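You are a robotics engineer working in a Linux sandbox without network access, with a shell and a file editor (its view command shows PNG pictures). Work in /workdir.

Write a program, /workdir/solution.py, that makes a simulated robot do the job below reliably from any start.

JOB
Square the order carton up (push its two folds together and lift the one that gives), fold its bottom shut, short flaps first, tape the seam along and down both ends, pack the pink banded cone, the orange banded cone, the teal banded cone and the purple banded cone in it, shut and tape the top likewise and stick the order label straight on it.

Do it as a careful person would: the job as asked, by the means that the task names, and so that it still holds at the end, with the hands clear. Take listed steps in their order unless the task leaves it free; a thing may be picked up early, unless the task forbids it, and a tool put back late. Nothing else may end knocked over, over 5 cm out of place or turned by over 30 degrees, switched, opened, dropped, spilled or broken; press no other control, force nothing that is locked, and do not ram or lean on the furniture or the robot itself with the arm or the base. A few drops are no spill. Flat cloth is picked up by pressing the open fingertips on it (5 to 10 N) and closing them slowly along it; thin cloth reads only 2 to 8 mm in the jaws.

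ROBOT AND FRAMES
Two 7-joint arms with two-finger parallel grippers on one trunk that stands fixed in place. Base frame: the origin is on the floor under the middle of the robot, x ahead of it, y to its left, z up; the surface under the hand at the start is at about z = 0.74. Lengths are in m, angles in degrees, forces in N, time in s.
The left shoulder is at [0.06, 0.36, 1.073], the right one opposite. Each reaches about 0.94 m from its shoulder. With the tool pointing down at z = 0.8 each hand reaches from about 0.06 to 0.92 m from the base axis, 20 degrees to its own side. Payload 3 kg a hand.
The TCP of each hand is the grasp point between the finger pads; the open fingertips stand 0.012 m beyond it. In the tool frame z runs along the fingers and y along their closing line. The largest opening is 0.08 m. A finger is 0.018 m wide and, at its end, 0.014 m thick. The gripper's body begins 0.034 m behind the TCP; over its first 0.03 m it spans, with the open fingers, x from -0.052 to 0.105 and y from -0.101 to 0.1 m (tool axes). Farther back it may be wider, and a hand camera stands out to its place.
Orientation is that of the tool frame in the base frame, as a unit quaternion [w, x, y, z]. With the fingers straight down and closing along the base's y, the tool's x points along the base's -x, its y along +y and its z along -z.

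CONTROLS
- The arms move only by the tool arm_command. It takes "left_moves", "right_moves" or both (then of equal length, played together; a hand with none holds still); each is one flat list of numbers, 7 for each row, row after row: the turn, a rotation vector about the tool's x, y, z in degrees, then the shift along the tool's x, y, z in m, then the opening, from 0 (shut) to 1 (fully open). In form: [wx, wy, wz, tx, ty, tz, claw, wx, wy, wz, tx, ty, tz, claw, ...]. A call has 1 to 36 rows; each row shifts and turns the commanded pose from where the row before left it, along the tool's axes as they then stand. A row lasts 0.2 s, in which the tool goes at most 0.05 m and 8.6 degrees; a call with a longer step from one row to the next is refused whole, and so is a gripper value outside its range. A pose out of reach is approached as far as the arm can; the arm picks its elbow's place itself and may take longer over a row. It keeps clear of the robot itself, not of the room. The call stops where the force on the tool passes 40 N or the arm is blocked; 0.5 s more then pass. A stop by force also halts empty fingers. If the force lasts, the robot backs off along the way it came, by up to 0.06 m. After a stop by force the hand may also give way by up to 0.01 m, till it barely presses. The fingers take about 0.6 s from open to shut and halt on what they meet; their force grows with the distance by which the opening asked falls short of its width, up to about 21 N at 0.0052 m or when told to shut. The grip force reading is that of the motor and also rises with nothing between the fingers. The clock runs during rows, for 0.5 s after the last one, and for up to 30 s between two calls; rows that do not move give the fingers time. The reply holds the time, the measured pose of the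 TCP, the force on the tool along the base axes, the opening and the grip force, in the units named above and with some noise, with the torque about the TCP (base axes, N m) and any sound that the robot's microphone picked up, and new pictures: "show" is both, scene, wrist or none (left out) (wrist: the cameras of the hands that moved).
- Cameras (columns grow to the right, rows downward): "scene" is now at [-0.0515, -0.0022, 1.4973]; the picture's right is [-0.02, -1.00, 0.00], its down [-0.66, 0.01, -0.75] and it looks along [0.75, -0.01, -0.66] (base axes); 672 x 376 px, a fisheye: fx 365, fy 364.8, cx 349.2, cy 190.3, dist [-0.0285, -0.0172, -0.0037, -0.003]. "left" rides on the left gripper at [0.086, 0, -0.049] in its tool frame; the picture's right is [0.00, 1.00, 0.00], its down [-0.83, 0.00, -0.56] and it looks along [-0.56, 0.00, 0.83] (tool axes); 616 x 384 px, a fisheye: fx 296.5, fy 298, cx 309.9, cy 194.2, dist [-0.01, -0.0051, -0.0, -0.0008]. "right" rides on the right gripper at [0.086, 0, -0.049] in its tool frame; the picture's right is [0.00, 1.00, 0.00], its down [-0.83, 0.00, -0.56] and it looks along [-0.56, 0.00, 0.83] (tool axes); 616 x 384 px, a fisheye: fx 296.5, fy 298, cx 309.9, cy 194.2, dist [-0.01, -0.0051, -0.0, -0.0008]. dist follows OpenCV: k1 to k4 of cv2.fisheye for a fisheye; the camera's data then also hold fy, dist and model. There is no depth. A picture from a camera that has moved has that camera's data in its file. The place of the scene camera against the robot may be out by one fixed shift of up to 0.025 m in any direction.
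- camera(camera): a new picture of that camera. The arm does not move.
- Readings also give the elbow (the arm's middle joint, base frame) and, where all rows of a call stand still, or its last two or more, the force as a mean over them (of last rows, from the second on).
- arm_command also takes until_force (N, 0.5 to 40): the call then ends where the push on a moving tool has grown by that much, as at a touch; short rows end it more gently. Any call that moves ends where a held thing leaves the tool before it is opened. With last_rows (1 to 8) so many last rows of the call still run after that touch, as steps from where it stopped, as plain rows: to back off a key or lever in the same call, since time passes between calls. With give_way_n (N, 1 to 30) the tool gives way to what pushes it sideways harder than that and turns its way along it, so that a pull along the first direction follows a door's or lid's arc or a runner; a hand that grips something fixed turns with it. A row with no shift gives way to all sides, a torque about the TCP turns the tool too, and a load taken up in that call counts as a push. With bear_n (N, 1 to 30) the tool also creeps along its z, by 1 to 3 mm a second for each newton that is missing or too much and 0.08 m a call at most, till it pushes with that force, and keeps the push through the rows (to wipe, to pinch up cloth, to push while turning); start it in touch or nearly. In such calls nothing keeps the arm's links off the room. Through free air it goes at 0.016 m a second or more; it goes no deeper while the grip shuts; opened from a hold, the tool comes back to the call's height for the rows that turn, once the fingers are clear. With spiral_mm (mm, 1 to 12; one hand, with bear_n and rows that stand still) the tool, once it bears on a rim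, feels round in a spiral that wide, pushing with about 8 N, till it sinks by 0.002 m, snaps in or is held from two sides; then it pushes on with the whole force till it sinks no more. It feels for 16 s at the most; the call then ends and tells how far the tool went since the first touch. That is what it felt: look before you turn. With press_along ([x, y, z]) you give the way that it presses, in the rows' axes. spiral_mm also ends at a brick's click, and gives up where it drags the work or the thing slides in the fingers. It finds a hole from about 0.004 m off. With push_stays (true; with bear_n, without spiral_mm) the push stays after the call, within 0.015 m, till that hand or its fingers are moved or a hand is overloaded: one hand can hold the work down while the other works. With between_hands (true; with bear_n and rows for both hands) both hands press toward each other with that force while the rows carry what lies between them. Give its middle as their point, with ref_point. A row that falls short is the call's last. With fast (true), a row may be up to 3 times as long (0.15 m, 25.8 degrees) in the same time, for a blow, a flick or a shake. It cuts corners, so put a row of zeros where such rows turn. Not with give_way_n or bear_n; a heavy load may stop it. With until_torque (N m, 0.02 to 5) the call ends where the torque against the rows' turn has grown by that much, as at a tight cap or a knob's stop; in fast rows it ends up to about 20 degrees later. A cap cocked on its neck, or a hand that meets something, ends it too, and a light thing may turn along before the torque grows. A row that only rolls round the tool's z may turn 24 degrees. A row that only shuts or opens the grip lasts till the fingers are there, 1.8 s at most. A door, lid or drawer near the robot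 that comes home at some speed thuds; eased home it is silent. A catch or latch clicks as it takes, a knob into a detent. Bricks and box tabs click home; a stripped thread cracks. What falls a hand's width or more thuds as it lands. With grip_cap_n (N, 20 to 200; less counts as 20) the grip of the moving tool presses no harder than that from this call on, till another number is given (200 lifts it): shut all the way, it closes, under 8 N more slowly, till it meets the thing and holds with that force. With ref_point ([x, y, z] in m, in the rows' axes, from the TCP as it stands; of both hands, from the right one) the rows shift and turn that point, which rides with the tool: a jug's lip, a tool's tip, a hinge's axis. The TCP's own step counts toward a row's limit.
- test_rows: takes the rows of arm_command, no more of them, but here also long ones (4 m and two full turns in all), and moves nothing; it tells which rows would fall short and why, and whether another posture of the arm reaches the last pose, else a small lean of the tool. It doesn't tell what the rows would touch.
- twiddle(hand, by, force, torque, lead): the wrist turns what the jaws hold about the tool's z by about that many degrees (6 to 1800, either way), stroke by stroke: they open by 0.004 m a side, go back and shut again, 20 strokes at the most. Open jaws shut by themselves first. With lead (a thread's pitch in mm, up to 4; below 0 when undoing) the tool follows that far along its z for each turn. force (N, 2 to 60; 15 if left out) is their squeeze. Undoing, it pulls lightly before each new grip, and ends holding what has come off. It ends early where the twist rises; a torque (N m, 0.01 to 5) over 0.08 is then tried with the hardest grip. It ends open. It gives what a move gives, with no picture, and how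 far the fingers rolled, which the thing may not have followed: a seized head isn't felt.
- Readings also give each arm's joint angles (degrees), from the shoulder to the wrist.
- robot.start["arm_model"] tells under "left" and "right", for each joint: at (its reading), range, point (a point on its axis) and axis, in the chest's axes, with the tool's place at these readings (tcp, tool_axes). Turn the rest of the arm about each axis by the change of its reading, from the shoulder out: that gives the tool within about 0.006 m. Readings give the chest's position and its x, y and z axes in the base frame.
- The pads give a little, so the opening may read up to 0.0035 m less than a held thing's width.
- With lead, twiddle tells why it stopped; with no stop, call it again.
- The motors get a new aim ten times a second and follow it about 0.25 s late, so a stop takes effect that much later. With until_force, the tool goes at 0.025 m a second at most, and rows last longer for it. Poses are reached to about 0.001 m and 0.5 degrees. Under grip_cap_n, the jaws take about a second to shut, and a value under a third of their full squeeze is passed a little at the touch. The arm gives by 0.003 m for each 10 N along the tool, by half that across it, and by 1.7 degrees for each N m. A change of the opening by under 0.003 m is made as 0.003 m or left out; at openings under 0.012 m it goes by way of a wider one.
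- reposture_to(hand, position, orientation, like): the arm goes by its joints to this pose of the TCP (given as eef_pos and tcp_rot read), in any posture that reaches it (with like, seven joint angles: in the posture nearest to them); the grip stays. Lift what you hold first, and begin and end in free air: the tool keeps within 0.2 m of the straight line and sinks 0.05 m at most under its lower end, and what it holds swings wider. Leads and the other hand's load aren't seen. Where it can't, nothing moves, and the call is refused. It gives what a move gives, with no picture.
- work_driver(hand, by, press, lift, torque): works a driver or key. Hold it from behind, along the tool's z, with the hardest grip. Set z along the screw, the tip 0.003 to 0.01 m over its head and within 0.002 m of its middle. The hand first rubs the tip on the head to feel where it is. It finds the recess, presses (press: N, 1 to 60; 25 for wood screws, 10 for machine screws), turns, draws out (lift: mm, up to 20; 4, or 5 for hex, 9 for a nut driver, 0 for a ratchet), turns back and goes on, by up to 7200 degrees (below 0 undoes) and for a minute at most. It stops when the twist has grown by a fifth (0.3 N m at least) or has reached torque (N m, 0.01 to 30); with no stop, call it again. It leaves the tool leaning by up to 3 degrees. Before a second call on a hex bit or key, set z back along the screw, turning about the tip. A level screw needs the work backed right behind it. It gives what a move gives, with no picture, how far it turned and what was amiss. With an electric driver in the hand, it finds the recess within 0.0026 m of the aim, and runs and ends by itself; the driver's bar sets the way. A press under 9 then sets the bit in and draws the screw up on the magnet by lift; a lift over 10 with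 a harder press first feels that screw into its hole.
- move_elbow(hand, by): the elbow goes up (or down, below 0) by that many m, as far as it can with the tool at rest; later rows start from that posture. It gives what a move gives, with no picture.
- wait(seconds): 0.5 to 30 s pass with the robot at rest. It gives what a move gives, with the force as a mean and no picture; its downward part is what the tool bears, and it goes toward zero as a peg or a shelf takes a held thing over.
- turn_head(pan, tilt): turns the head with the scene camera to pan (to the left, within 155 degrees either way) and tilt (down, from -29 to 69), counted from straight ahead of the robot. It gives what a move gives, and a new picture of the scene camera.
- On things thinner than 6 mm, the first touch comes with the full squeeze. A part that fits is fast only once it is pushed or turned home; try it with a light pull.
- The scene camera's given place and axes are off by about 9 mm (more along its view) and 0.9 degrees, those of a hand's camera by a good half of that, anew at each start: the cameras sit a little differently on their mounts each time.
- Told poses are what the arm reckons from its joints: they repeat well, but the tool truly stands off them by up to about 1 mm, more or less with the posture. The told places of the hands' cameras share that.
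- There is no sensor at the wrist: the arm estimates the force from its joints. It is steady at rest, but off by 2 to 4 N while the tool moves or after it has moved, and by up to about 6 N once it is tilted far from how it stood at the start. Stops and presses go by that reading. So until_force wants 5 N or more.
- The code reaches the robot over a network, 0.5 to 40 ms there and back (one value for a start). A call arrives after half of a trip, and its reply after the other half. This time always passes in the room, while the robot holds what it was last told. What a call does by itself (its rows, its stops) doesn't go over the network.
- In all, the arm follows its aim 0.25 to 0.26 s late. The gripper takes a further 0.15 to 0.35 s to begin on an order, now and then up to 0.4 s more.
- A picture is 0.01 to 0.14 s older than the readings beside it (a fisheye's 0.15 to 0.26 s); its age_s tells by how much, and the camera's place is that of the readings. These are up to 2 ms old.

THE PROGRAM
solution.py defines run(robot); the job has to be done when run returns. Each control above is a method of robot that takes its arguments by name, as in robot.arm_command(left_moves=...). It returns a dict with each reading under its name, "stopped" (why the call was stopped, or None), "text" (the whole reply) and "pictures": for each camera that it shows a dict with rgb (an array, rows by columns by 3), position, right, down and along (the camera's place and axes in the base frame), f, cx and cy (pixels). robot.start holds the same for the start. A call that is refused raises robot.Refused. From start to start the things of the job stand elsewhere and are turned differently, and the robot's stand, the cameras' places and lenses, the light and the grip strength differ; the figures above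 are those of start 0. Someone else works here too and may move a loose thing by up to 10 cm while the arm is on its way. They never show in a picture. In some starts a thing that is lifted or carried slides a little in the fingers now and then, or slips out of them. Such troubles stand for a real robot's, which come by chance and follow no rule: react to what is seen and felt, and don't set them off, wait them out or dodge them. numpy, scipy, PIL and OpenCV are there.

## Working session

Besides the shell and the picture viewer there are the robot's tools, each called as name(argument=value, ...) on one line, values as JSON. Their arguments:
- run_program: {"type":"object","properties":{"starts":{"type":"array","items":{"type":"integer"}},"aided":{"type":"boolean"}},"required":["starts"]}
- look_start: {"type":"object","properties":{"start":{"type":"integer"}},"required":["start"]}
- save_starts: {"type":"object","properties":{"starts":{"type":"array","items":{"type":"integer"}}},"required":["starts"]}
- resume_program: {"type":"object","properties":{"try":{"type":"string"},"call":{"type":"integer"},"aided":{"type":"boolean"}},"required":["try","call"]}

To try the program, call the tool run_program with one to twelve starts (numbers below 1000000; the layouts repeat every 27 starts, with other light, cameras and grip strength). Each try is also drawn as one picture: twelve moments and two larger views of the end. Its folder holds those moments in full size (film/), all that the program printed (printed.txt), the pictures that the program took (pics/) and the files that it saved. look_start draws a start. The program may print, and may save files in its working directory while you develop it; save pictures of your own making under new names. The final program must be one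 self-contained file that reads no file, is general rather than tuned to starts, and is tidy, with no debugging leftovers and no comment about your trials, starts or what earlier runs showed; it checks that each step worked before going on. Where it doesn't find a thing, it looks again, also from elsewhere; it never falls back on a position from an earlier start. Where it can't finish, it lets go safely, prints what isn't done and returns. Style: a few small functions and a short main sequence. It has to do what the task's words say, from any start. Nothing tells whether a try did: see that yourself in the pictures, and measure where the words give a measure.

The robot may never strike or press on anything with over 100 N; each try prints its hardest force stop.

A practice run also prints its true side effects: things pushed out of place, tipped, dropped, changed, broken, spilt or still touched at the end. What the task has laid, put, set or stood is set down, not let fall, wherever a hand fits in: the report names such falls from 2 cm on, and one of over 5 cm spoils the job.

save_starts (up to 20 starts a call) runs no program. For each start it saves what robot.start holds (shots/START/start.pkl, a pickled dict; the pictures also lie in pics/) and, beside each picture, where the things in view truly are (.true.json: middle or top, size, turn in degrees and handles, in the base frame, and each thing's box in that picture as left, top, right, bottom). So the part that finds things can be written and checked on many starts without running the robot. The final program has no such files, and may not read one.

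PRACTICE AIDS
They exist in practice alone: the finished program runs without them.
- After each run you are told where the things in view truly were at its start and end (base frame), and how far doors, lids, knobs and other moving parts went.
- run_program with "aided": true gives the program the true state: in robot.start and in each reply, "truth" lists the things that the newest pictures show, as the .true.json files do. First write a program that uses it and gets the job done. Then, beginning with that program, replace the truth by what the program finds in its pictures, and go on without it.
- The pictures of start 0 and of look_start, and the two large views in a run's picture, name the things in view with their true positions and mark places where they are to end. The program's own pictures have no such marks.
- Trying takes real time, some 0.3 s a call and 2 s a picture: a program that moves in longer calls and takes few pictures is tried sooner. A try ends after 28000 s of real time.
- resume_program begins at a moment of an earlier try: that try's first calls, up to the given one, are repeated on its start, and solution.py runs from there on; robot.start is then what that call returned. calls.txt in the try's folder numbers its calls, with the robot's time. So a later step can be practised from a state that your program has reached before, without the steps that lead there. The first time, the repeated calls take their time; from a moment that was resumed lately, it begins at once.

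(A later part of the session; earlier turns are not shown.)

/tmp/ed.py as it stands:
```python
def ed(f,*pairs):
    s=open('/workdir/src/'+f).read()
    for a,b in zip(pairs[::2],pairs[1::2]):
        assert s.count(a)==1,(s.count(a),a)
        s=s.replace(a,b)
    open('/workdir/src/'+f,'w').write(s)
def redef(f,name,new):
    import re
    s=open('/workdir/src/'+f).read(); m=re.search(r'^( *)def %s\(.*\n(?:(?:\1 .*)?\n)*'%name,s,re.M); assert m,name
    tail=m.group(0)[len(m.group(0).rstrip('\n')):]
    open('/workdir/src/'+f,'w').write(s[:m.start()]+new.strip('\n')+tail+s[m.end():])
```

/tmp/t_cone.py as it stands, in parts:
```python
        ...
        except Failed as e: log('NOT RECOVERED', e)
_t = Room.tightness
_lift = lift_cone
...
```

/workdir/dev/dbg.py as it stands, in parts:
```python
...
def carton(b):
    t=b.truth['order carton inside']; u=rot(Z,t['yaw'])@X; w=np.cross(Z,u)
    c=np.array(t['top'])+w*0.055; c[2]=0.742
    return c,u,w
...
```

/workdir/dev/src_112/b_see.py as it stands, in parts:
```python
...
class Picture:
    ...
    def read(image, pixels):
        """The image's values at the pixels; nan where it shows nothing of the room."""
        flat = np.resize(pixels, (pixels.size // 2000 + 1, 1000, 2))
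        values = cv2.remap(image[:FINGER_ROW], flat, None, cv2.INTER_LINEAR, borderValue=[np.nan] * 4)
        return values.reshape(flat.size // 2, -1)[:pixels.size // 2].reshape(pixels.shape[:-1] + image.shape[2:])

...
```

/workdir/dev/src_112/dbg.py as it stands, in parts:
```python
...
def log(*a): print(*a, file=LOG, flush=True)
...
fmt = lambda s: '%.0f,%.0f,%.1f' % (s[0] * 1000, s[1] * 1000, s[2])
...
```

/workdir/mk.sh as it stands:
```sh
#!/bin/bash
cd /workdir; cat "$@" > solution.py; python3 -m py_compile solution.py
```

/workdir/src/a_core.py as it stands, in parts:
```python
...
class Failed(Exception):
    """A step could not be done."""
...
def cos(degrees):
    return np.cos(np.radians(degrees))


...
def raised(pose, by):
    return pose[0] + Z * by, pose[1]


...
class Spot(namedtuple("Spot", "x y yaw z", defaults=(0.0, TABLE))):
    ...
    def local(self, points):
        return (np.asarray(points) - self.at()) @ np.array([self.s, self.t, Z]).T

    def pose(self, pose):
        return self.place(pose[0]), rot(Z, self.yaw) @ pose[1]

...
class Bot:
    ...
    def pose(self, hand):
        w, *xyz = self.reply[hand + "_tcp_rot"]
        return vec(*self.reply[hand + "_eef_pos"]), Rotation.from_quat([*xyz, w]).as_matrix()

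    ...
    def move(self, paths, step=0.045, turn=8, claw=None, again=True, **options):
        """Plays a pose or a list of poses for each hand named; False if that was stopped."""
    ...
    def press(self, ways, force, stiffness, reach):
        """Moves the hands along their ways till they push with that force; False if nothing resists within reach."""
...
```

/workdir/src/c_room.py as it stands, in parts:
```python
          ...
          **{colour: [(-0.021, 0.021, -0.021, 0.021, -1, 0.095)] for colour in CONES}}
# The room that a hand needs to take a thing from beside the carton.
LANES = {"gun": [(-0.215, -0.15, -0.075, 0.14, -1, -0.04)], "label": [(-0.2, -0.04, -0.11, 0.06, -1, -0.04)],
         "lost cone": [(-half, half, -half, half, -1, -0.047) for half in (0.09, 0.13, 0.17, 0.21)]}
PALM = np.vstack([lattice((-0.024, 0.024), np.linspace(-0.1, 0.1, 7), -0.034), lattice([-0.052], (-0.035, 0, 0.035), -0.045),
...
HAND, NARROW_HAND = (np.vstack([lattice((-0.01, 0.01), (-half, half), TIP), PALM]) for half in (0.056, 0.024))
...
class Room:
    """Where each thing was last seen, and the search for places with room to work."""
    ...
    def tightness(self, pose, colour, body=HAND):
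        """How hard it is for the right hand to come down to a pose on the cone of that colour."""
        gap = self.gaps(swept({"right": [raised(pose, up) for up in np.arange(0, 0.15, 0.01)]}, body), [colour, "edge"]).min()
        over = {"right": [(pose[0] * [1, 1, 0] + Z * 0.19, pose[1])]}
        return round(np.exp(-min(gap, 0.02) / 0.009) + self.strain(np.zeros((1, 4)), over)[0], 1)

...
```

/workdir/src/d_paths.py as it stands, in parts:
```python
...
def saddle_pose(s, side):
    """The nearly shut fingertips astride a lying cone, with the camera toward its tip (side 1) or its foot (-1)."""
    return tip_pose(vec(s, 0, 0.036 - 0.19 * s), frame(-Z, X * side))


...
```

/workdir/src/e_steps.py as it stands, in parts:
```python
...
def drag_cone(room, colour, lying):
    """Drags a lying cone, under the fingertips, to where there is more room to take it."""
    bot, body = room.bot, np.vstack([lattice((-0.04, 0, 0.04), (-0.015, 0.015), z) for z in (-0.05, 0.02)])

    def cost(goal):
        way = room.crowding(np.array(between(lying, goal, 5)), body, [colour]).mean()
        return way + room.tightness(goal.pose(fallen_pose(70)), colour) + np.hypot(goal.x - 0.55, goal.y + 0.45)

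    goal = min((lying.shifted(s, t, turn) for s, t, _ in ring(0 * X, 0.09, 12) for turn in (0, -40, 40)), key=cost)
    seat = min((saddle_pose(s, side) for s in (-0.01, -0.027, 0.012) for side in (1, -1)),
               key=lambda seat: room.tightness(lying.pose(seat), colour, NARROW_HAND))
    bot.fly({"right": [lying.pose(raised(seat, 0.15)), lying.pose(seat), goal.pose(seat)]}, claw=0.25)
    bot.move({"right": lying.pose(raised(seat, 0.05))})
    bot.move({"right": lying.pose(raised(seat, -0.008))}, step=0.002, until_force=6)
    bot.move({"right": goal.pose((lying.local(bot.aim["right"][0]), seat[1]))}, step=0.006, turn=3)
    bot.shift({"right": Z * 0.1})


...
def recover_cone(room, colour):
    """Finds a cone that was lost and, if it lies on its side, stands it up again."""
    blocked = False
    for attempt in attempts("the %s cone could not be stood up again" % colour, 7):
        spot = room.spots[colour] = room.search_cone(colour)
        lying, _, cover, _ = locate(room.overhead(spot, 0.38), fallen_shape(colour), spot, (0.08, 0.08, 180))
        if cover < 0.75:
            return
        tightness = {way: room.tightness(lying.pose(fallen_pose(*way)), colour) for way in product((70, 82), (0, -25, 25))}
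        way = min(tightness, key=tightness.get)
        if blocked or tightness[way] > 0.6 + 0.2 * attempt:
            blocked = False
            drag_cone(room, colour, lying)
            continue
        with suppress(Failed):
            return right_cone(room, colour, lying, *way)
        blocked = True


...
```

```bash
cd /workdir && python3 - <<'E'
exec(open('/tmp/ed.py').read())
ed('c_room.py','-1, -0.047) for half in (0.09, 0.13, 0.17, 0.21)]','-1, -0.06) for half in np.arange(0.07, 0.2, 0.025)]','# The room that a hand needs to take a thing from beside the carton.','# The room that a hand needs to take a thing from beside the carton; for a cone, the more the better.')
E
time python3 /tmp/mw.py; awk '{print $9}' /tmp/mw.txt | sort -n | tail -3;  awk '{print $11}' /tmp/mw.txt | sort -n | head -3; awk '{print $13}' /tmp/mw.txt | sort -n | head -3; grep -v " e0 " /tmp/mw.txt | head; awk '{print $8}' /tmp/mw.txt | cut -d, -f2 | sort -n | tail -3
```

```text
216
 4 c 521,3,15 cone 612,-96,-8 -> 500,102,15 cost 0.4 real 25 way 25 cone 22 tight [24.3  6.8  0.1]  r e0 m48 <<<
 4 c 521,3,15 cone 582,-114,174 -> 511,93,15 cost 0.3 real 28 way 28 cone 31 tight [53.8  4.6  0.1]  r e0 m49 <<<
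 7 c 590,20,20 cone 710,-54,-102 -> 607,95,17 cost 0.3 real 29 way 20 cone 13 tight [41.4 16.6  0.1]  r e0 m59 <<<
 9 c 551,49,16 cone 735,-20,-170 -> 563,136,16 cost 0.2 real 32 way 27 cone 18 tight [1.4 1.3 0.2]  r e0 m64 <<<
 9 c 551,49,16 cone 711,-20,175 -> 562,139,16 cost 0.3 real 28 way 28 cone 14 tight [13.7  2.1  0.2]  r e0 m63 <<<
0.6
0.6
0.6
20
21
21
16
16
16
cost
cost
cost
real	0m59.303s
user	1m48.687s
sys	0m3.548s
```

```bash
cd /workdir && python3 - <<'E'
s=open('/tmp/t_cone.py').read(); a=s.index('_t = Room.tightness'); b=s.index('STEPS =')
s=s[:a]+'''_drag, _right = drag_cone, right_cone
def drag_cone(room, colour, lying):
    log('DRAG', fmt(lying), min(sys._getframe(1).f_locals['tightness'].values())); return _drag(room, colour, lying)
def right_cone(room, colour, lying, *way):
    L = sys._getframe(1).f_locals
    log('RIGHT', fmt(lying), way, min(L['tightness'].values()))
    if L['attempt'] == 0: raise Failed('forced')
    return _right(room, colour, lying, *way)
'''+s[b:]
open('/tmp/t_cone2.py','w').write(s)
E
./mk.sh src/[a-z]_*.py src/dbg.py /tmp/t_cone2.py
```

```text
(no output)
```

run_program(starts=[4055,4051], aided=true)

```text
start 4055: the program ran to its end; ended at 850 s after 554 calls; force stops 0; side effects: purple banded cone was let fall 2 cm into its place; picture: runs/115_start4055/film.png
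truly, at the start (base frame, m): pink banded cone middle [0.436, -0.171, 0.787], turned -152.0 degrees; order carton inside top [0.605, 0.129, 0.818], turned -115.0 degrees; orange banded cone middle [0.512, -0.219, 0.787], turned -71.0 degrees; teal banded cone middle [0.622, -0.351, 0.787], turned -22.0 degrees; purple banded cone middle [0.731, -0.286, 0.787], turned 11.0 degrees; order label middle [0.737, -0.144, 0.815], turned -112.0 degrees; order carton left wall middle [0.667, 0.133, 0.748], turned to 2.0 degrees (shut 90.0, open 0.0); order carton left bottom flap middle [0.581, 0.173, 0.748], turned to 0.0 degrees (shut 90.0, open 0.0); order carton left top flap middle [0.753, 0.092, 0.748], turned to 0.0 degrees (shut 90.0, open 0.0); order carton front bottom flap middle [0.565, 0.148, 0.742], turned to 0.0 degrees (shut 90.0, open 0.0); order carton front top flap middle [0.744, 0.064, 0.742], turned to 0.0 degrees (shut 90.0, open 0.0); order carton back wall middle [0.591, -0.03, 0.751], turned to 178.0 degrees (shut 90.0, open 0.0); order carton back bottom flap middle [0.501, 0.012, 0.751], turned to 0.0 degrees (shut 90.0, open 0.0); order carton right wall middle [0.578, -0.057, 0.744], turned to 2.0 degrees (shut 90.0, open 0.0); order carton right top flap middle [0.664, -0.098, 0.744], turned to -0.0 degrees (shut 90.0, open 0.0); order carton back top flap middle [0.68, -0.072, 0.751], turned to 0.0 degrees (shut 90.0, open 0.0)
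truly, at the end (base frame, m): pink banded cone middle [0.519, -0.6, 0.787], turned 53.0 degrees; order carton inside top [0.604, 0.129, 0.818], turned -115.0 degrees; orange banded cone middle [0.45, -0.678, 0.787], turned 121.0 degrees; teal banded cone middle [0.597, -0.709, 0.787], turned 129.0 degrees; purple banded cone middle [0.733, -0.287, 0.787], turned 7.0 degrees; order label middle [0.737, -0.144, 0.815], turned -112.0 degrees; red tape gun middle [0.589, 0.384, 0.769], turned 1.0 degrees; order carton left bottom flap middle [0.581, 0.174, 0.748], turned to 0.0 degrees (shut 90.0, open 0.0)
truly, parts that move: order carton left wall turns from 90 (shut) to 0 (open) degrees: 2 at the start, 2 to 2 on the way, 2 at the end; order carton left bottom flap turns from 90 (shut) to 0 (open) degrees: 0 at the start, 0 to 0 on the way, 0 at the end; order carton left top flap turns from 90 (shut) to 0 (open) degrees: 0 at the start, 0 to 0.4 on the way, 0.4 at the end; order carton front bottom flap turns from 90 (shut) to 0 (open) degrees: 0 at the start, 0 to 0.1 on the way, 0.1 at the end; order carton front top flap turns from 90 (shut) to 0 (open) degrees: 0 at the start, 0 to 0.1 on the way, 0 at the end; order carton back wall turns from 90 (shut) to 0 (open) degrees: 178 at the start, 178 to 178 on the way, 178 at the end; order carton back bottom flap turns from 90 (shut) to 0 (open) degrees: 0 at the start, 0 to 0 on the way, 0 at the end; order carton right wall turns from 90 (shut) to 0 (open) degrees: 2 at the start, 2 to 2 on the way, 2 at the end

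start 4051: the program ran to its end; ended at 784 s after 465 calls; force stops 0; side effects: none; picture: runs/115_start4051/film.png
truly, at the start (base frame, m): pink banded cone middle [0.445, -0.119, 0.787], turned 102.0 degrees; order carton inside top [0.47, 0.175, 0.818], turned -63.0 degrees; orange banded cone middle [0.586, -0.254, 0.787], turned -3.0 degrees; teal banded cone middle [0.525, -0.105, 0.787], turned 149.0 degrees; purple banded cone middle [0.512, -0.213, 0.787], turned -88.0 degrees; order label middle [0.674, -0.103, 0.815], turned -64.0 degrees; label feeder middle [0.698, -0.091, 0.777], turned -64.0 degrees; order carton left top flap middle [0.589, 0.27, 0.748], turned to 0.0 degrees (shut 90.0, open 0.0); order carton front top flap middle [0.606, 0.245, 0.742], turned to 0.0 degrees (shut 90.0, open 0.0); order carton left wall middle [0.505, 0.227, 0.748], turned to 2.0 degrees (shut 90.0, open 0.0); order carton back top flap middle [0.674, 0.111, 0.751], turned to 0.0 degrees (shut 90.0, open 0.0); order carton back bottom flap middle [0.498, 0.022, 0.751], turned to -0.0 degrees (shut 90.0, open 0.0); order carton back wall middle [0.586, 0.066, 0.751], turned to 178.0 degrees (shut 90.0, open 0.0); red tape gun middle [0.524, 0.422, 0.769], turned 2.0 degrees; order carton left bottom flap middle [0.42, 0.184, 0.748], turned to 0.0 degrees (shut 90.0, open 0.0); order carton front bottom flap middle [0.43, 0.155, 0.742], turned to 0.0 degrees (shut 90.0, open 0.0)
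truly, at the end (base frame, m): pink banded cone middle [0.408, -0.601, 0.787], turned 174.0 degrees; order carton inside top [0.48, 0.223, 0.82], turned -72.0 degrees; orange banded cone middle [0.47, -0.713, 0.787], turned 165.0 degrees; teal banded cone middle [0.51, -0.597, 0.787], turned -120.0 degrees; purple banded cone middle [0.59, -0.7, 0.787], turned -63.0 degrees; order label middle [0.674, -0.103, 0.815], turned -64.0 degrees; order carton left wall middle [0.523, 0.27, 0.751], turned to 2.0 degrees (shut 90.0, open 0.0); order carton left bottom flap middle [0.432, 0.241, 0.751], turned to 0.1 degrees (shut 90.0, open 0.0); red tape gun middle [0.524, 0.422, 0.769], turned 2.0 degrees; order carton left top flap middle [0.613, 0.299, 0.751], turned to 0.0 degrees (shut 90.0, open 0.0); order carton front bottom flap middle [0.438, 0.211, 0.744], turned to 0.0 degrees (shut 90.0, open 0.0)
truly, parts that move: order carton left top flap turns from 90 (shut) to 0 (open) degrees: 0 at the start, 0 to 0 on the way, 0 at the end; order carton front top flap turns from 90 (shut) to 0 (open) degrees: 0 at the start, 0 to 0.1 on the way, 0.1 at the end; order carton left wall turns from 90 (shut) to 0 (open) degrees: 2 at the start, 2 to 2 on the way, 2 at the end; order carton back top flap turns from 90 (shut) to 0 (open) degrees: 0 at the start, 0 to 0 on the way, 0 at the end; order carton back bottom flap turns from 90 (shut) to 0 (open) degrees: -0 at the start, -0 to 0.4 on the way, 0.4 at the end; order carton back wall turns from 90 (shut) to 0 (open) degrees: 178 at the start, 178 to 178 on the way, 178 at the end; order carton left bottom flap turns from 90 (shut) to 0 (open) degrees: 0 at the start, 0 to 0.1 on the way, 0.1 at the end; order carton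 front bottom flap turns from 90 (shut) to 0 (open) degrees: 0 at the start, 0 to 0 on the way, 0 at the end
```

```bash
cd /workdir && for r in 115_start4055 115_start4051; do echo == $r; grep -E "DRAG|RIGHT|DROPPED|RECOVERED|PICK|REFUSED|SHORT|drag_cone \||MOVED.*(label|gun)" runs/$r/log.txt | sed 's/recover_cone\///; s/STOP stopped in row.*/STOP/' | cut -c1-120; done; grep -B22 "DROPPED purple" runs/115_start4055/log.txt | cut -c1-150
```

```text
== 115_start4055
DROPPED pink [ 0.7442 -0.0013  0.74  ] label 739,-144,-22.2
DRAG 746,-3,-156.5 1.3
[62 102] drag_cone/drag_cone | r 755,0,839 e1,-1,-1 a0 F0,-1,0 o20 
[63 107] drag_cone/drag_cone | r 755,1,804 e0,0,22 a0 F-1,0,2 o20 !q28,65,0,55,0,60,4 STOP
[64 110] drag_cone/drag_cone | r 666,3,804 e0,0,0 a0 F0,0,-1 o20 
[65 111] drag_cone/drag_cone | r 666,3,904 e0,-1,0 a0 F1,1,-1 o20 
DRAG 745,-4,-157.8 1.6
[96 155] drag_cone/drag_cone | r 755,0,840 e0,0,0 a0 F0,1,-1 o20 
[97 160] drag_cone/drag_cone | r 756,0,804 e1,0,22 a0 F0,1,1 o20 !q27,65,1,55,0,60,5 STOP
[98 163] drag_cone/drag_cone | r 666,4,804 e-1,0,0 a0 F0,1,-1 o20 
[99 164] drag_cone/drag_cone | r 666,4,903 e-1,0,0 a0 F1,1,0 o20 
DRAG 744,-5,-157.7 1.9
[130 211] drag_cone/drag_cone | r 754,-1,840 e0,0,0 a0 F0,0,1 o20 
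[131 216] drag_cone/drag_cone | r 754,-1,804 e1,0,22 a0 F0,0,1 o20 !q28,64,0,57,1,59,5 STOP
[132 220] drag_cone/drag_cone | r 664,3,804 e-1,-1,0 a0 F0,0,0 o20 
[133 221] drag_cone/drag_cone | r 665,2,903 e0,-1,0 a0 F0,0,0 o20 
DRAG 743,-3,-161.7 1.7
[164 268] drag_cone/drag_cone | r 752,0,840 e0,0,0 a0 F-1,0,1 o20 
[165 274] drag_cone/drag_cone | r 753,0,802 e0,0,20 a0 F0,1,2 o20 !q27,64,0,57,0,58,9 STOP
[166 277] drag_cone/drag_cone | r 664,11,802 e0,0,-1 a0 F0,0,0 o20 
[167 278] drag_cone/drag_cone | r 664,11,902 e0,0,0 a0 F0,0,-1 o20 
RIGHT 723,1,-173.8 (70, -25) 0.2
RECOVERED pink 515,-600,0.0
DROPPED orange [ 0.62   -0.2377  0.74  ] label 739,-144,-22.2
DRAG 568,-322,-124.4 0.9
[254 413] drag_cone/drag_cone | r 574,-314,840 e0,0,0 a0 F0,0,0 o20 
[255 418] drag_cone/drag_cone | r 575,-314,800 e1,0,18 a0 F0,-1,0 o20 !q8,24,-3,134,2,22,-52 STOP
[256 421] drag_cone/drag_cone | r 516,-386,800 e-1,0,0 a0 F-1,1,2 o20 
[257 422] drag_cone/drag_cone | r 517,-387,900 e0,-1,0 a1 F0,1,0 o20 
DRAG 568,-322,-124.4 0.9
[288 465] drag_cone/drag_cone | r 574,-314,840 e0,0,0 a0 F0,0,-1 o20 
[289 471] drag_cone/drag_cone | r 574,-314,792 e0,0,10 a0 F0,-1,0 o20 STOP
[290 474] drag_cone/drag_cone | r 517,-386,791 e0,0,-1 a0 F1,0,0 o20 
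[291 476] drag_cone/drag_cone | r 516,-387,891 e-1,0,-1 a0 F1,-1,-1 o20 
RIGHT 568,-322,-124.3 (70, -25) 0.9
RECOVERED orange 445,-680,0.0
PICK FAILED the cone could not be taken
DROPPED purple [ 0.6441 -0.0546  0.74  ] label 739,-144,-22.2
RECOVERED purple 750,-290,0.0
  SHORT look/fly right  row 5 (row 5: the arm is stretched; short by 0.03 m and 0.0 degrees)
  SHORT look/fly right  row 1 (row 1: the arm is stretched; short by 0.029 m and 0.0 degrees)
PICK FAILED the teal doesn't stay in sight
DROPPED teal [0.7708 0.0148 0.74  ] label 739,-144,-22.2
RIGHT 583,-411,-149.5 (70, 0) 0.1
DRAG 583,-411,-149.7 0.1
[487 748] drag_cone/drag_cone | r 592,-406,841 e0,0,1 a0 F0,0,0 o20 
[488 753] drag_cone/drag_cone | r 592,-406,792 e0,0,10 a0 F0,1,1 o20 STOP
[489 757] drag_cone/drag_cone | r 516,-458,792 e0,0,0 a0 F0,0,0 o20 
[490 758] drag_cone/drag_cone | r 515,-458,892 e-1,0,0 a0 F-1,1,0 o20 
RIGHT 584,-411,-149.5 (70, 0) 0.1
RECOVERED teal 595,-710,0.0
== 115_start4051
  SHORT stress right  row 11 (row 11: the arm is stretched; short by 0.01 m and 8.0 degrees)
  SHORT stress right  row 1 (row 1: the arm is stretched; short by 0.007 m and 5.0 degrees)
DROPPED teal [ 0.7682 -0.2294  0.74  ] label 674,-102,25.4
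  SHORT fly/clear right  row 2 (row 2: the arm is stretched; short by 0.039 m and 0.0 degrees)
DRAG 803,-224,16.0 0.9
[64 98] drag_cone/drag_cone | r 777,-231,844 e0,0,1 a0 F-1,1,2 o20 
[65 105] drag_cone/drag_cone | r 777,-232,794 e0,-1,9 a0 F0,1,2 o20 STOP
[66 108] drag_cone/drag_cone | r 725,-310,794 e-1,1,0 a0 F-1,2,1 o20 
[67 110] drag_cone/drag_cone | r 726,-310,893 e0,1,-1 a0 F-2,1,0 o20 
DRAG 788,-224,42.2 1.1
[98 168] drag_cone/drag_cone | r 768,-242,843 e0,0,0 a0 F-2,1,0 o20 
[99 174] drag_cone/drag_cone | r 769,-242,795 e1,0,9 a0 F-2,2,2 o20 STOP
  SHORT drag_cone/drag_cone right  row 11 (row 11: joint 7 at its end (1 is at the shoulder); short by 0.006 m and 3.0 d
  SHORT drag_cone/drag_cone right  row 1 (row 1: joint 7 at its end (1 is at the shoulder); short by 0.006 m and 3.0 deg
[101 177] drag_cone/drag_cone | r 761,-301,795 e4,36,0 a16 F0,1,1 o20 !q135,-89,-100,83,-88,80,-209 
[101 177] drag_cone/drag_cone | r 761,-301,795 e4,36,0 a16 F0,1,1 o20 !q135,-89,-100,83,-88,80,-209 
[102 179] drag_cone/drag_cone | r 761,-300,895 e0,1,0 a0 F-1,-1,2 o20 
  SHORT fly/clear right  row 2 (row 2: joint 7 at its end (1 is at the shoulder); short by 0.01 m and 0.0 degrees)
RIGHT 799,-239,40.9 (82, 25) 0.3
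  SHORT fly/clear right  row 5 (row 5: joint 7 at its end (1 is at the shoulder); short by 0.044 m and 0.0 degrees)
RECOVERED teal 515,-600,0.0
DROPPED pink [ 0.5549 -0.0616  0.74  ] label 674,-102,25.4
DRAG 584,-112,-105.1 1.2
[190 327] drag_cone/drag_cone | r 581,-123,836 e0,0,0 a0 F0,0,0 o20 
[191 333] drag_cone/drag_cone | r 581,-123,788 e0,0,10 a0 F-1,1,2 o20 STOP
[192 336] drag_cone/drag_cone | r 511,-55,790 e0,-1,2 a1 F1,-3,6 o21 
[193 338] drag_cone/drag_cone | r 510,-55,887 e0,0,0 a0 F-2,0,-1 o20 
RIGHT 536,-65,-111.8 (70, -25) 0.1
RECOVERED pink 405,-600,0.0
  SHORT stress right  row 10 (row 10: the arm is stretched; short by 0.005 m and 4.0 degrees)
  SHORT stress right  row 1 (row 1: the arm is stretched; short by 0.005 m and 4.0 degrees)
DROPPED purple [ 0.7219 -0.2459  0.74  ] label 674,-102,25.4
  SHORT fly/clear right  row 2 (row 2: the arm is stretched; short by 0.042 m and 0.0 degrees)
DRAG 724,-209,24.5 7.4
[281 483] drag_cone/drag_cone | r 699,-220,844 e0,-1,1 a0 F0,1,-1 o20 
[282 489] drag_cone/drag_cone | r 700,-220,794 e0,0,9 a0 F0,0,2 o20 STOP
[283 492] drag_cone/drag_cone | r 690,-310,794 e0,0,0 a0 F-1,1,0 o20 
[284 494] drag_cone/drag_cone | r 690,-310,895 e0,-1,0 a0 F-1,1,0 o20 
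RIGHT 733,-241,18.3 (70, -25) 0.8
  SHORT fly/clear right  row 5 (row 5: the arm is stretched; short by 0.033 m and 0.0 degrees)
RECOVERED purple 585,-700,0.0
DROPPED orange [ 0.6237 -0.2073  0.74  ] label 674,-102,25.4
RIGHT 637,-216,-22.2 (70, -25) 0.6
DRAG 637,-216,-21.9 0.7
[398 673] drag_cone/drag_cone | r 611,-206,843 e0,0,0 a0 F-1,0,2 o20 
[399 679] drag_cone/drag_cone | r 611,-206,794 e0,0,9 a0 F0,1,2 o20 STOP
[400 683] drag_cone/drag_cone | r 577,-289,794 e0,0,0 a0 F-1,1,2 o20 
[401 684] drag_cone/drag_cone | r 577,-290,894 e0,-1,0 a0 F-1,1,0 o20 
RIGHT 624,-252,-14.8 (70, -25) 0.1
RECOVERED orange 465,-710,0.0
[316 509] recover_cone/overhead | r 550,-351,1042 e0,0,0 a0 F-1,0,0 o80 
  fit stress/recover_cone [71, 72] orange white 568,-322,-124.3 a0 c0.98 s0.69 guess 550,-340,0.0
RIGHT 568,-322,-124.3 (70, -25) 0.9
[322 518] right_cone/right_cone | r 556,-340,849 e0,1,1 a0 F-1,0,0 o68 
[323 523] right_cone/lift_cone | r 556,-340,758 e0,1,0 a0 F0,2,0 o68 
[324 524] right_cone/lift_cone | r 556,-340,758 e0,1,0 a0 F0,2,0 o36 
[325 526] right_cone/lift_cone | r 555,-341,873 e0,0,0 a0 F-1,1,-2 o36 
[329 535] right_cone/put_cone | r 446,-680,950 e0,0,0 a0 F0,1,1 o35 
[330 536] right_cone/put_cone | r 446,-680,857 e0,0,0 a0 F-2,2,1 o35 
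[331 539] right_cone/put_cone | r 446,-680,812 e1,0,3 a0 F-2,1,2 o35 STOP stopped in row 2 (right hand): the force on the tool changed by as muc
[332 540] right_cone/put_cone | r 446,-680,812 e0,0,0 a0 F-2,1,2 o48 
[333 541] right_cone/put_cone | r 446,-680,812 e0,0,0 a0 F-2,1,2 o64 
[334 542] right_cone/put_cone | r 446,-680,952 e-1,0,0 a0 F-1,2,1 o64 
RECOVERED orange 445,-680,0.0
[338 553] pick_cone/approach | r 733,-286,880 e0,0,0 a0 F1,1,-1 o68 
  MOVED pick_cone/approach orange banded cone [ 566. -324.  758.   -0.   95.] [ 450. -678.  787.    0.    0.]
  fit pick_cone/approach [73] purple 733,-287,0.0 a0 c0.82 s0.67 guess 733,-286,0.0
[341 557] pick_cone/lift_cone | r 733,-286,815 e0,0,0 a0 F0,1,1 o68 
[342 558] pick_cone/lift_cone | r 733,-286,815 e0,0,0 a0 F0,1,1 o35 
[343 559] pick_cone/lift_cone | r 733,-287,929 e0,0,-1 a0 F-1,0,0 o0 STOP stopped in row 3 (right hand): the held thing left the tool; the comma
[344 561] pick_cone/lift_cone | r 733,-287,929 e0,0,0 a0 F-1,0,0 o68 
PICK FAILED the cone could not be taken
DROPPED purple [ 0.6441 -0.0546  0.74  ] label 739,-144,-22.2
```

```bash
cd /workdir && python3 - <<'E'
exec(open('/tmp/ed.py').read())
ed('e_steps.py','''    seat = min((saddle_pose(s, side) for s in (-0.01, -0.027, 0.012) for side in (1, -1)),
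               key=lambda seat: room.tightness(lying.pose(seat), colour, NARROW_HAND))
''','''    easy = np.sign(cos(lying.yaw + 125))    # the side that has the wrist nearer the middle of its turn
    seat = min((saddle_pose(s, side) for side in (easy, -easy) for s in (-0.01, -0.027, 0.012)),
               key=lambda seat: room.tightness(lying.pose(seat), colour, NARROW_HAND))
''','''    bot.move({"right": lying.pose(raised(seat, 0.05))})
    bot.move({"right": lying.pose(raised(seat, -0.008))}, step=0.002, until_force=6)
    bot.move({"right": goal.pose((lying.local(bot.aim["right"][0]), seat[1]))}, step=0.006, turn=3)
''','''    if bot.move({"right": lying.pose(raised(seat, 0.016))}, step=0.025) and bot.press({"right": -Z}, 10, 3000, 0.03):
        bot.move({"right": goal.pose((lying.local(bot.aim["right"][0]), seat[1]))}, step=0.006, turn=3)
''','tightness[way] > 0.6 + 0.2 * attempt','tightness[way] > 0.9 + 0.1 * attempt')
E
./mk.sh src/[a-z]_*.py src/dbg.py /tmp/t_cone2.py
```

```text
(no output)
```

run_program(starts=[4055,4051], aided=true)

```text
start 4055: the program ran to its end; ended at 1001 s after 674 calls; force stops 0; side effects: none; picture: runs/116_start4055/film.png
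truly, at the start (base frame, m): pink banded cone middle [0.436, -0.171, 0.787], turned -152.0 degrees; order carton inside top [0.605, 0.129, 0.818], turned -115.0 degrees; orange banded cone middle [0.512, -0.219, 0.787], turned -71.0 degrees; teal banded cone middle [0.622, -0.351, 0.787], turned -22.0 degrees; purple banded cone middle [0.731, -0.286, 0.787], turned 11.0 degrees; order label middle [0.737, -0.144, 0.815], turned -112.0 degrees; order carton left wall middle [0.667, 0.133, 0.748], turned to 2.0 degrees (shut 90.0, open 0.0); order carton left bottom flap middle [0.581, 0.173, 0.748], turned to 0.0 degrees (shut 90.0, open 0.0); order carton left top flap middle [0.753, 0.092, 0.748], turned to 0.0 degrees (shut 90.0, open 0.0); order carton front bottom flap middle [0.565, 0.148, 0.742], turned to 0.0 degrees (shut 90.0, open 0.0); order carton front top flap middle [0.744, 0.064, 0.742], turned to 0.0 degrees (shut 90.0, open 0.0); order carton back wall middle [0.591, -0.03, 0.751], turned to 178.0 degrees (shut 90.0, open 0.0); order carton back bottom flap middle [0.501, 0.012, 0.751], turned to 0.0 degrees (shut 90.0, open 0.0); order carton right wall middle [0.578, -0.057, 0.744], turned to 2.0 degrees (shut 90.0, open 0.0); order carton right top flap middle [0.664, -0.098, 0.744], turned to -0.0 degrees (shut 90.0, open 0.0); order carton back top flap middle [0.68, -0.072, 0.751], turned to 0.0 degrees (shut 90.0, open 0.0)
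truly, at the end (base frame, m): pink banded cone middle [0.515, -0.597, 0.787], turned -161.0 degrees; order carton inside top [0.6, 0.125, 0.818], turned -114.0 degrees; orange banded cone middle [0.545, -0.216, 0.787], turned -72.0 degrees; teal banded cone middle [0.737, -0.599, 0.787], turned -139.0 degrees; purple banded cone middle [0.448, -0.672, 0.787], turned -13.0 degrees; order label middle [0.737, -0.144, 0.815], turned -112.0 degrees; red tape gun middle [0.589, 0.384, 0.769], turned 1.0 degrees; order carton left bottom flap middle [0.576, 0.169, 0.748], turned to 0.0 degrees (shut 90.0, open 0.0)
truly, parts that move: order carton left wall turns from 90 (shut) to 0 (open) degrees: 2 at the start, 2 to 2 on the way, 2 at the end; order carton left bottom flap turns from 90 (shut) to 0 (open) degrees: 0 at the start, 0 to 0 on the way, 0 at the end; order carton left top flap turns from 90 (shut) to 0 (open) degrees: 0 at the start, 0 to 0.4 on the way, 0.3 at the end; order carton front bottom flap turns from 90 (shut) to 0 (open) degrees: 0 at the start, 0 to 0 on the way, 0 at the end; order carton front top flap turns from 90 (shut) to 0 (open) degrees: 0 at the start, 0 to 0.1 on the way, 0.1 at the end; order carton back wall turns from 90 (shut) to 0 (open) degrees: 178 at the start, 178 to 178 on the way, 178 at the end; order carton back bottom flap turns from 90 (shut) to 0 (open) degrees: 0 at the start, 0 to 0 on the way, 0 at the end; order carton right wall turns from 90 (shut) to 0 (open) degrees: 2 at the start, 2 to 2 on the way, 2 at the end

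start 4051: the program ran to its end; ended at 907 s after 615 calls; force stops 0; side effects: order cone was dropped, not set down; teal banded cone was let fall 6 cm into its place; picture: runs/116_start4051/film.png
truly, at the start (base frame, m): pink banded cone middle [0.445, -0.119, 0.787], turned 102.0 degrees; order carton inside top [0.47, 0.175, 0.818], turned -63.0 degrees; orange banded cone middle [0.586, -0.254, 0.787], turned -3.0 degrees; teal banded cone middle [0.525, -0.105, 0.787], turned 149.0 degrees; purple banded cone middle [0.512, -0.213, 0.787], turned -88.0 degrees; order label middle [0.674, -0.103, 0.815], turned -64.0 degrees; label feeder middle [0.698, -0.091, 0.777], turned -64.0 degrees; order carton left top flap middle [0.589, 0.27, 0.748], turned to 0.0 degrees (shut 90.0, open 0.0); order carton front top flap middle [0.606, 0.245, 0.742], turned to 0.0 degrees (shut 90.0, open 0.0); order carton left wall middle [0.505, 0.227, 0.748], turned to 2.0 degrees (shut 90.0, open 0.0); order carton back top flap middle [0.674, 0.111, 0.751], turned to 0.0 degrees (shut 90.0, open 0.0); order carton back bottom flap middle [0.498, 0.022, 0.751], turned to -0.0 degrees (shut 90.0, open 0.0); order carton back wall middle [0.586, 0.066, 0.751], turned to 178.0 degrees (shut 90.0, open 0.0); red tape gun middle [0.524, 0.422, 0.769], turned 2.0 degrees; order carton left bottom flap middle [0.42, 0.184, 0.748], turned to 0.0 degrees (shut 90.0, open 0.0); order carton front bottom flap middle [0.43, 0.155, 0.742], turned to 0.0 degrees (shut 90.0, open 0.0)
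truly, at the end (base frame, m): pink banded cone middle [0.521, -0.599, 0.787], turned -131.0 degrees; order carton inside top [0.452, 0.168, 0.822], turned -65.0 degrees; orange banded cone middle [0.704, 0.047, 0.767], turned 89.0 degrees; teal banded cone middle [0.509, -0.075, 0.795], turned 147.0 degrees; purple banded cone middle [0.41, -0.602, 0.787], turned -44.0 degrees; order label middle [0.674, -0.103, 0.815], turned -64.0 degrees; order carton left wall middle [0.488, 0.221, 0.753], turned to 2.0 degrees (shut 90.0, open 0.0); order carton left top flap middle [0.575, 0.26, 0.753], turned to 0.0 degrees (shut 90.0, open 0.0); red tape gun middle [0.524, 0.422, 0.769], turned 2.0 degrees; order carton front top flap middle [0.591, 0.235, 0.745], turned to -0.0 degrees (shut 90.0, open 0.0); order carton left bottom flap middle [0.402, 0.181, 0.753], turned to 0.1 degrees (shut 90.0, open 0.0)
truly, parts that move: order carton left top flap turns from 90 (shut) to 0 (open) degrees: 0 at the start, 0 to 0 on the way, 0 at the end; order carton front top flap turns from 90 (shut) to 0 (open) degrees: 0 at the start, 0 to 0 on the way, -0 at the end; order carton left wall turns from 90 (shut) to 0 (open) degrees: 2 at the start, 2 to 2 on the way, 2 at the end; order carton back top flap turns from 90 (shut) to 0 (open) degrees: 0 at the start, 0 to 0.5 on the way, 0.4 at the end; order carton back bottom flap turns from 90 (shut) to 0 (open) degrees: -0 at the start, -0 to 0.5 on the way, 0.4 at the end; order carton back wall turns from 90 (shut) to 0 (open) degrees: 178 at the start, 178 to 178 on the way, 178 at the end; order carton left bottom flap turns from 90 (shut) to 0 (open) degrees: 0 at the start, 0 to 0.1 on the way, 0.1 at the end; order carton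 front bottom flap turns from 90 (shut) to 0 (open) degrees: 0 at the start, 0 to 0 on the way, -0 at the end
```

```bash
cd /workdir && for r in 116_start4055 116_start4051; do echo == $r; grep -E "DRAG|RIGHT|DROPPED|RECOVERED|PICK|REFUSED|SHORT|drag_cone \||MOVED.*(label|gun)|right_cone.*STOP" runs/$r/log.txt | sed 's/recover_cone\///; s/STOP stopped in row.*/STOP/; s/drag_cone\/drag_cone//' | grep -vE "\| r [-0-9]*,[-0-9]*,(8[0-9][0-9]|9..) e.*o20 $" | cut -c1-110; done
```

```text
== 116_start4055
DROPPED pink [ 0.6622 -0.0229  0.74  ] label 739,-144,-22.3
DRAG 697,4,1.8 1.5
DRAG 697,5,6.4 1.3
RIGHT 693,12,17.0 (82, 25) 0.3
[139 206] right_cone/lift_cone | r 715,18,765 e1,0,7 a0 F0,0,0 o68 STOP
[142 209] right_cone/lift_cone | r 715,18,884 e0,0,0 a0 F0,0,1 o0 STOP
  SHORT fly/clear right  row 4 (row 4: the arm is stretched; short by 0.011 m and 0.0 degrees)
DRAG 697,14,48.5 0.3
[180 270]  | r 639,-40,798 e2,1,5 a0 F1,3,7 o20 
RIGHT 641,-50,80.2 (70, 0) 0.1
[213 326] right_cone/lift_cone | r 645,-27,767 e0,0,9 a0 F0,0,1 o68 STOP
REFUSED fly/swing reposture_to it found no way there; nothing moved
REFUSED fly/swing reposture_to it found no way there; nothing moved
REFUSED fly/swing reposture_to it found no way there; nothing moved
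  SHORT right_cone/fly right  row 8 (row 8: joint 2, 7 at its end (1 is at the shoulder); short by 0.007 m and
  SHORT right_cone/fly right  row 1 (row 1: joint 2, 7 at its end (1 is at the shoulder); short by 0.01 m and 
  SHORT right_cone/fly right  row 1 (row 1: joint 2, 7 at its end (1 is at the shoulder); short by 0.042 m and
  SHORT right_cone/fly right  row 1 (row 1: joint 2, 7 at its end (1 is at the shoulder); short by 0.042 m and
  SHORT right_cone/put_cone right  row 1 (row 1: joint 2, 7 at its end (1 is at the shoulder); short by 0.03 m
  SHORT right_cone/put_cone right  row 1 (row 1: joint 2, 7 at its end (1 is at the shoulder); short by 0.04 m
  SHORT right_cone/put_cone right  row 1 (row 1: joint 2, 7 at its end (1 is at the shoulder); short by 0.043 
  SHORT right_cone/put_cone right  row 1 (row 1: joint 2, 7 at its end (1 is at the shoulder); short by 0.041 
  SHORT right_cone/put_cone right  row 1 (row 1: joint 2, 7 at its end (1 is at the shoulder); short by 0.041 
  SHORT right_cone/put_cone right  row 1 (row 1: joint 2, 7 at its end (1 is at the shoulder); short by 0.04 m
  SHORT right_cone/put_cone right  row 1 (row 1: joint 2, 7 at its end (1 is at the shoulder); short by 0.04 m
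  SHORT right_cone/put_cone right  row 1 (row 1: joint 2, 7 at its end (1 is at the shoulder); short by 0.04 m
  SHORT put_cone/put_cone right  row 1 (row 1: joint 2, 7 at its end (1 is at the shoulder); short by 0.033 m 
DRAG 641,-50,78.6 0.1
[270 403]  | r 636,-76,809 e0,0,0 a0 F0,1,-1 o21 
[275 410]  | r 595,-140,801 e0,1,2 a0 F1,2,3 o21 
[276 411]  | r 593,-141,900 e-1,0,0 a0 F0,0,-1 o21 
RIGHT 588,-117,112.8 (70, 0) 0.1
[308 461] right_cone/lift_cone | r 580,-97,765 e1,0,7 a0 F-1,0,0 o68 STOP
RECOVERED pink 516,-600,0.0
DROPPED orange [ 0.6372 -0.2125  0.74  ] label 739,-144,-22.3
RECOVERED orange 550,-220,0.0
DROPPED purple [ 0.6358 -0.1029  0.74  ] label 739,-144,-22.3
DRAG 660,-87,-2.7 10.8
[407 606]  | r 592,-6,799 e0,0,1 a0 F0,0,0 o20 
DRAG 664,-36,13.6 1.5
[447 660]  | r 549,-64,797 e-1,-1,0 a0 F0,0,0 o20 
DRAG 651,-38,18.0 1.5
[484 711]  | r 553,-88,802 e2,1,3 a1 F2,3,6 o21 
RIGHT 567,-66,56.6 (70, 0) 0.1
[517 764] right_cone/lift_cone | r 580,-47,765 e0,0,7 a0 F0,1,0 o68 STOP
REFUSED fly/swing reposture_to it found no way there; nothing moved
[528 791] right_cone/put_cone | r 446,-680,813 e1,0,4 a0 F-3,3,2 o35 STOP
RECOVERED purple 446,-680,0.0
DROPPED teal [ 0.6861 -0.2975  0.74  ] label 739,-144,-22.3
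RIGHT 655,-303,165.2 (82, 25) 0.2
DRAG 656,-303,164.9 0.1
[609 905]  | r 583,-371,785 e2,1,4 a0 F2,4,8 o20 
RIGHT 602,-364,-160.6 (70, 0) 0.1
[650 971] right_cone/put_cone | r 736,-600,811 e0,0,2 a0 F-3,2,1 o35 STOP
RECOVERED teal 736,-600,0.0
== 116_start4051
DROPPED teal [ 0.5467 -0.0884  0.74  ] label 674,-103,25.6
RECOVERED teal 540,-60,0.0
DROPPED pink [ 0.777  -0.1965  0.74  ] label 674,-103,25.6
DRAG 761,-199,-167.5 7.3
[111 159]  | r 798,-264,789 e1,1,2 a0 F1,0,4 o20 
DRAG 760,-232,-169.6 1.8
[152 218]  | r 748,-294,793 e1,2,4 a1 F0,6,8 o21 
RIGHT 728,-306,-139.6 (70, -25) 0.1
[193 283] right_cone/put_cone | r 516,-599,817 e1,1,8 a0 F-1,2,2 o34 STOP
RECOVERED pink 515,-600,0.0
DROPPED purple [0.672  0.0452 0.74  ] label 674,-103,25.6
DRAG 661,32,-143.4 7.3
[246 365]  | r 600,83,797 e0,0,0 a0 F0,1,1 o20 
DRAG 616,27,-136.7 5.0
[284 420]  | r 582,94,799 e0,0,0 a0 F1,0,2 o20 
RIGHT 589,45,-133.8 (70, -25) 0.8
[317 472] right_cone/lift_cone | r 574,29,766 e0,0,8 a0 F0,0,3 o68 STOP
RECOVERED purple 405,-600,0.0
DROPPED orange [0.6487 0.053  0.74  ] label 674,-103,25.6
RIGHT 690,52,-24.3 (82, -25) 0.8
DRAG 690,53,-24.2 0.8
[399 601]  | r 666,63,810 e0,-1,0 a0 F-1,0,0 o21 
[404 608]  | r 626,150,799 e0,0,0 a0 F-1,0,0 o21 
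[405 609]  | r 626,149,898 e-1,-1,0 a0 F0,1,1 o21 
  SHORT fly/clear right  row 6 (row 6: the arm is stretched; short by 0.008 m and 0.0 degrees)
DRAG 703,5,3.8 3.1
[443 664]  | r 632,95,799 e0,0,0 a0 F0,0,1 o20 
DRAG 700,34,2.5 1.5
[480 720]  | r 632,126,799 e1,0,1 a0 F-1,1,1 o20 
DRAG 702,56,-9.8 4.2
DRAG 702,53,-13.4 5.0
[556 826]  | r 587,80,798 e-1,0,0 a0 F0,0,2 o20 
DRAG 702,49,-20.1 3.3
[593 881]  | r 592,89,799 e-1,0,0 a0 F0,1,1 o20 
NOT RECOVERED the orange cone could not be stood up again
```

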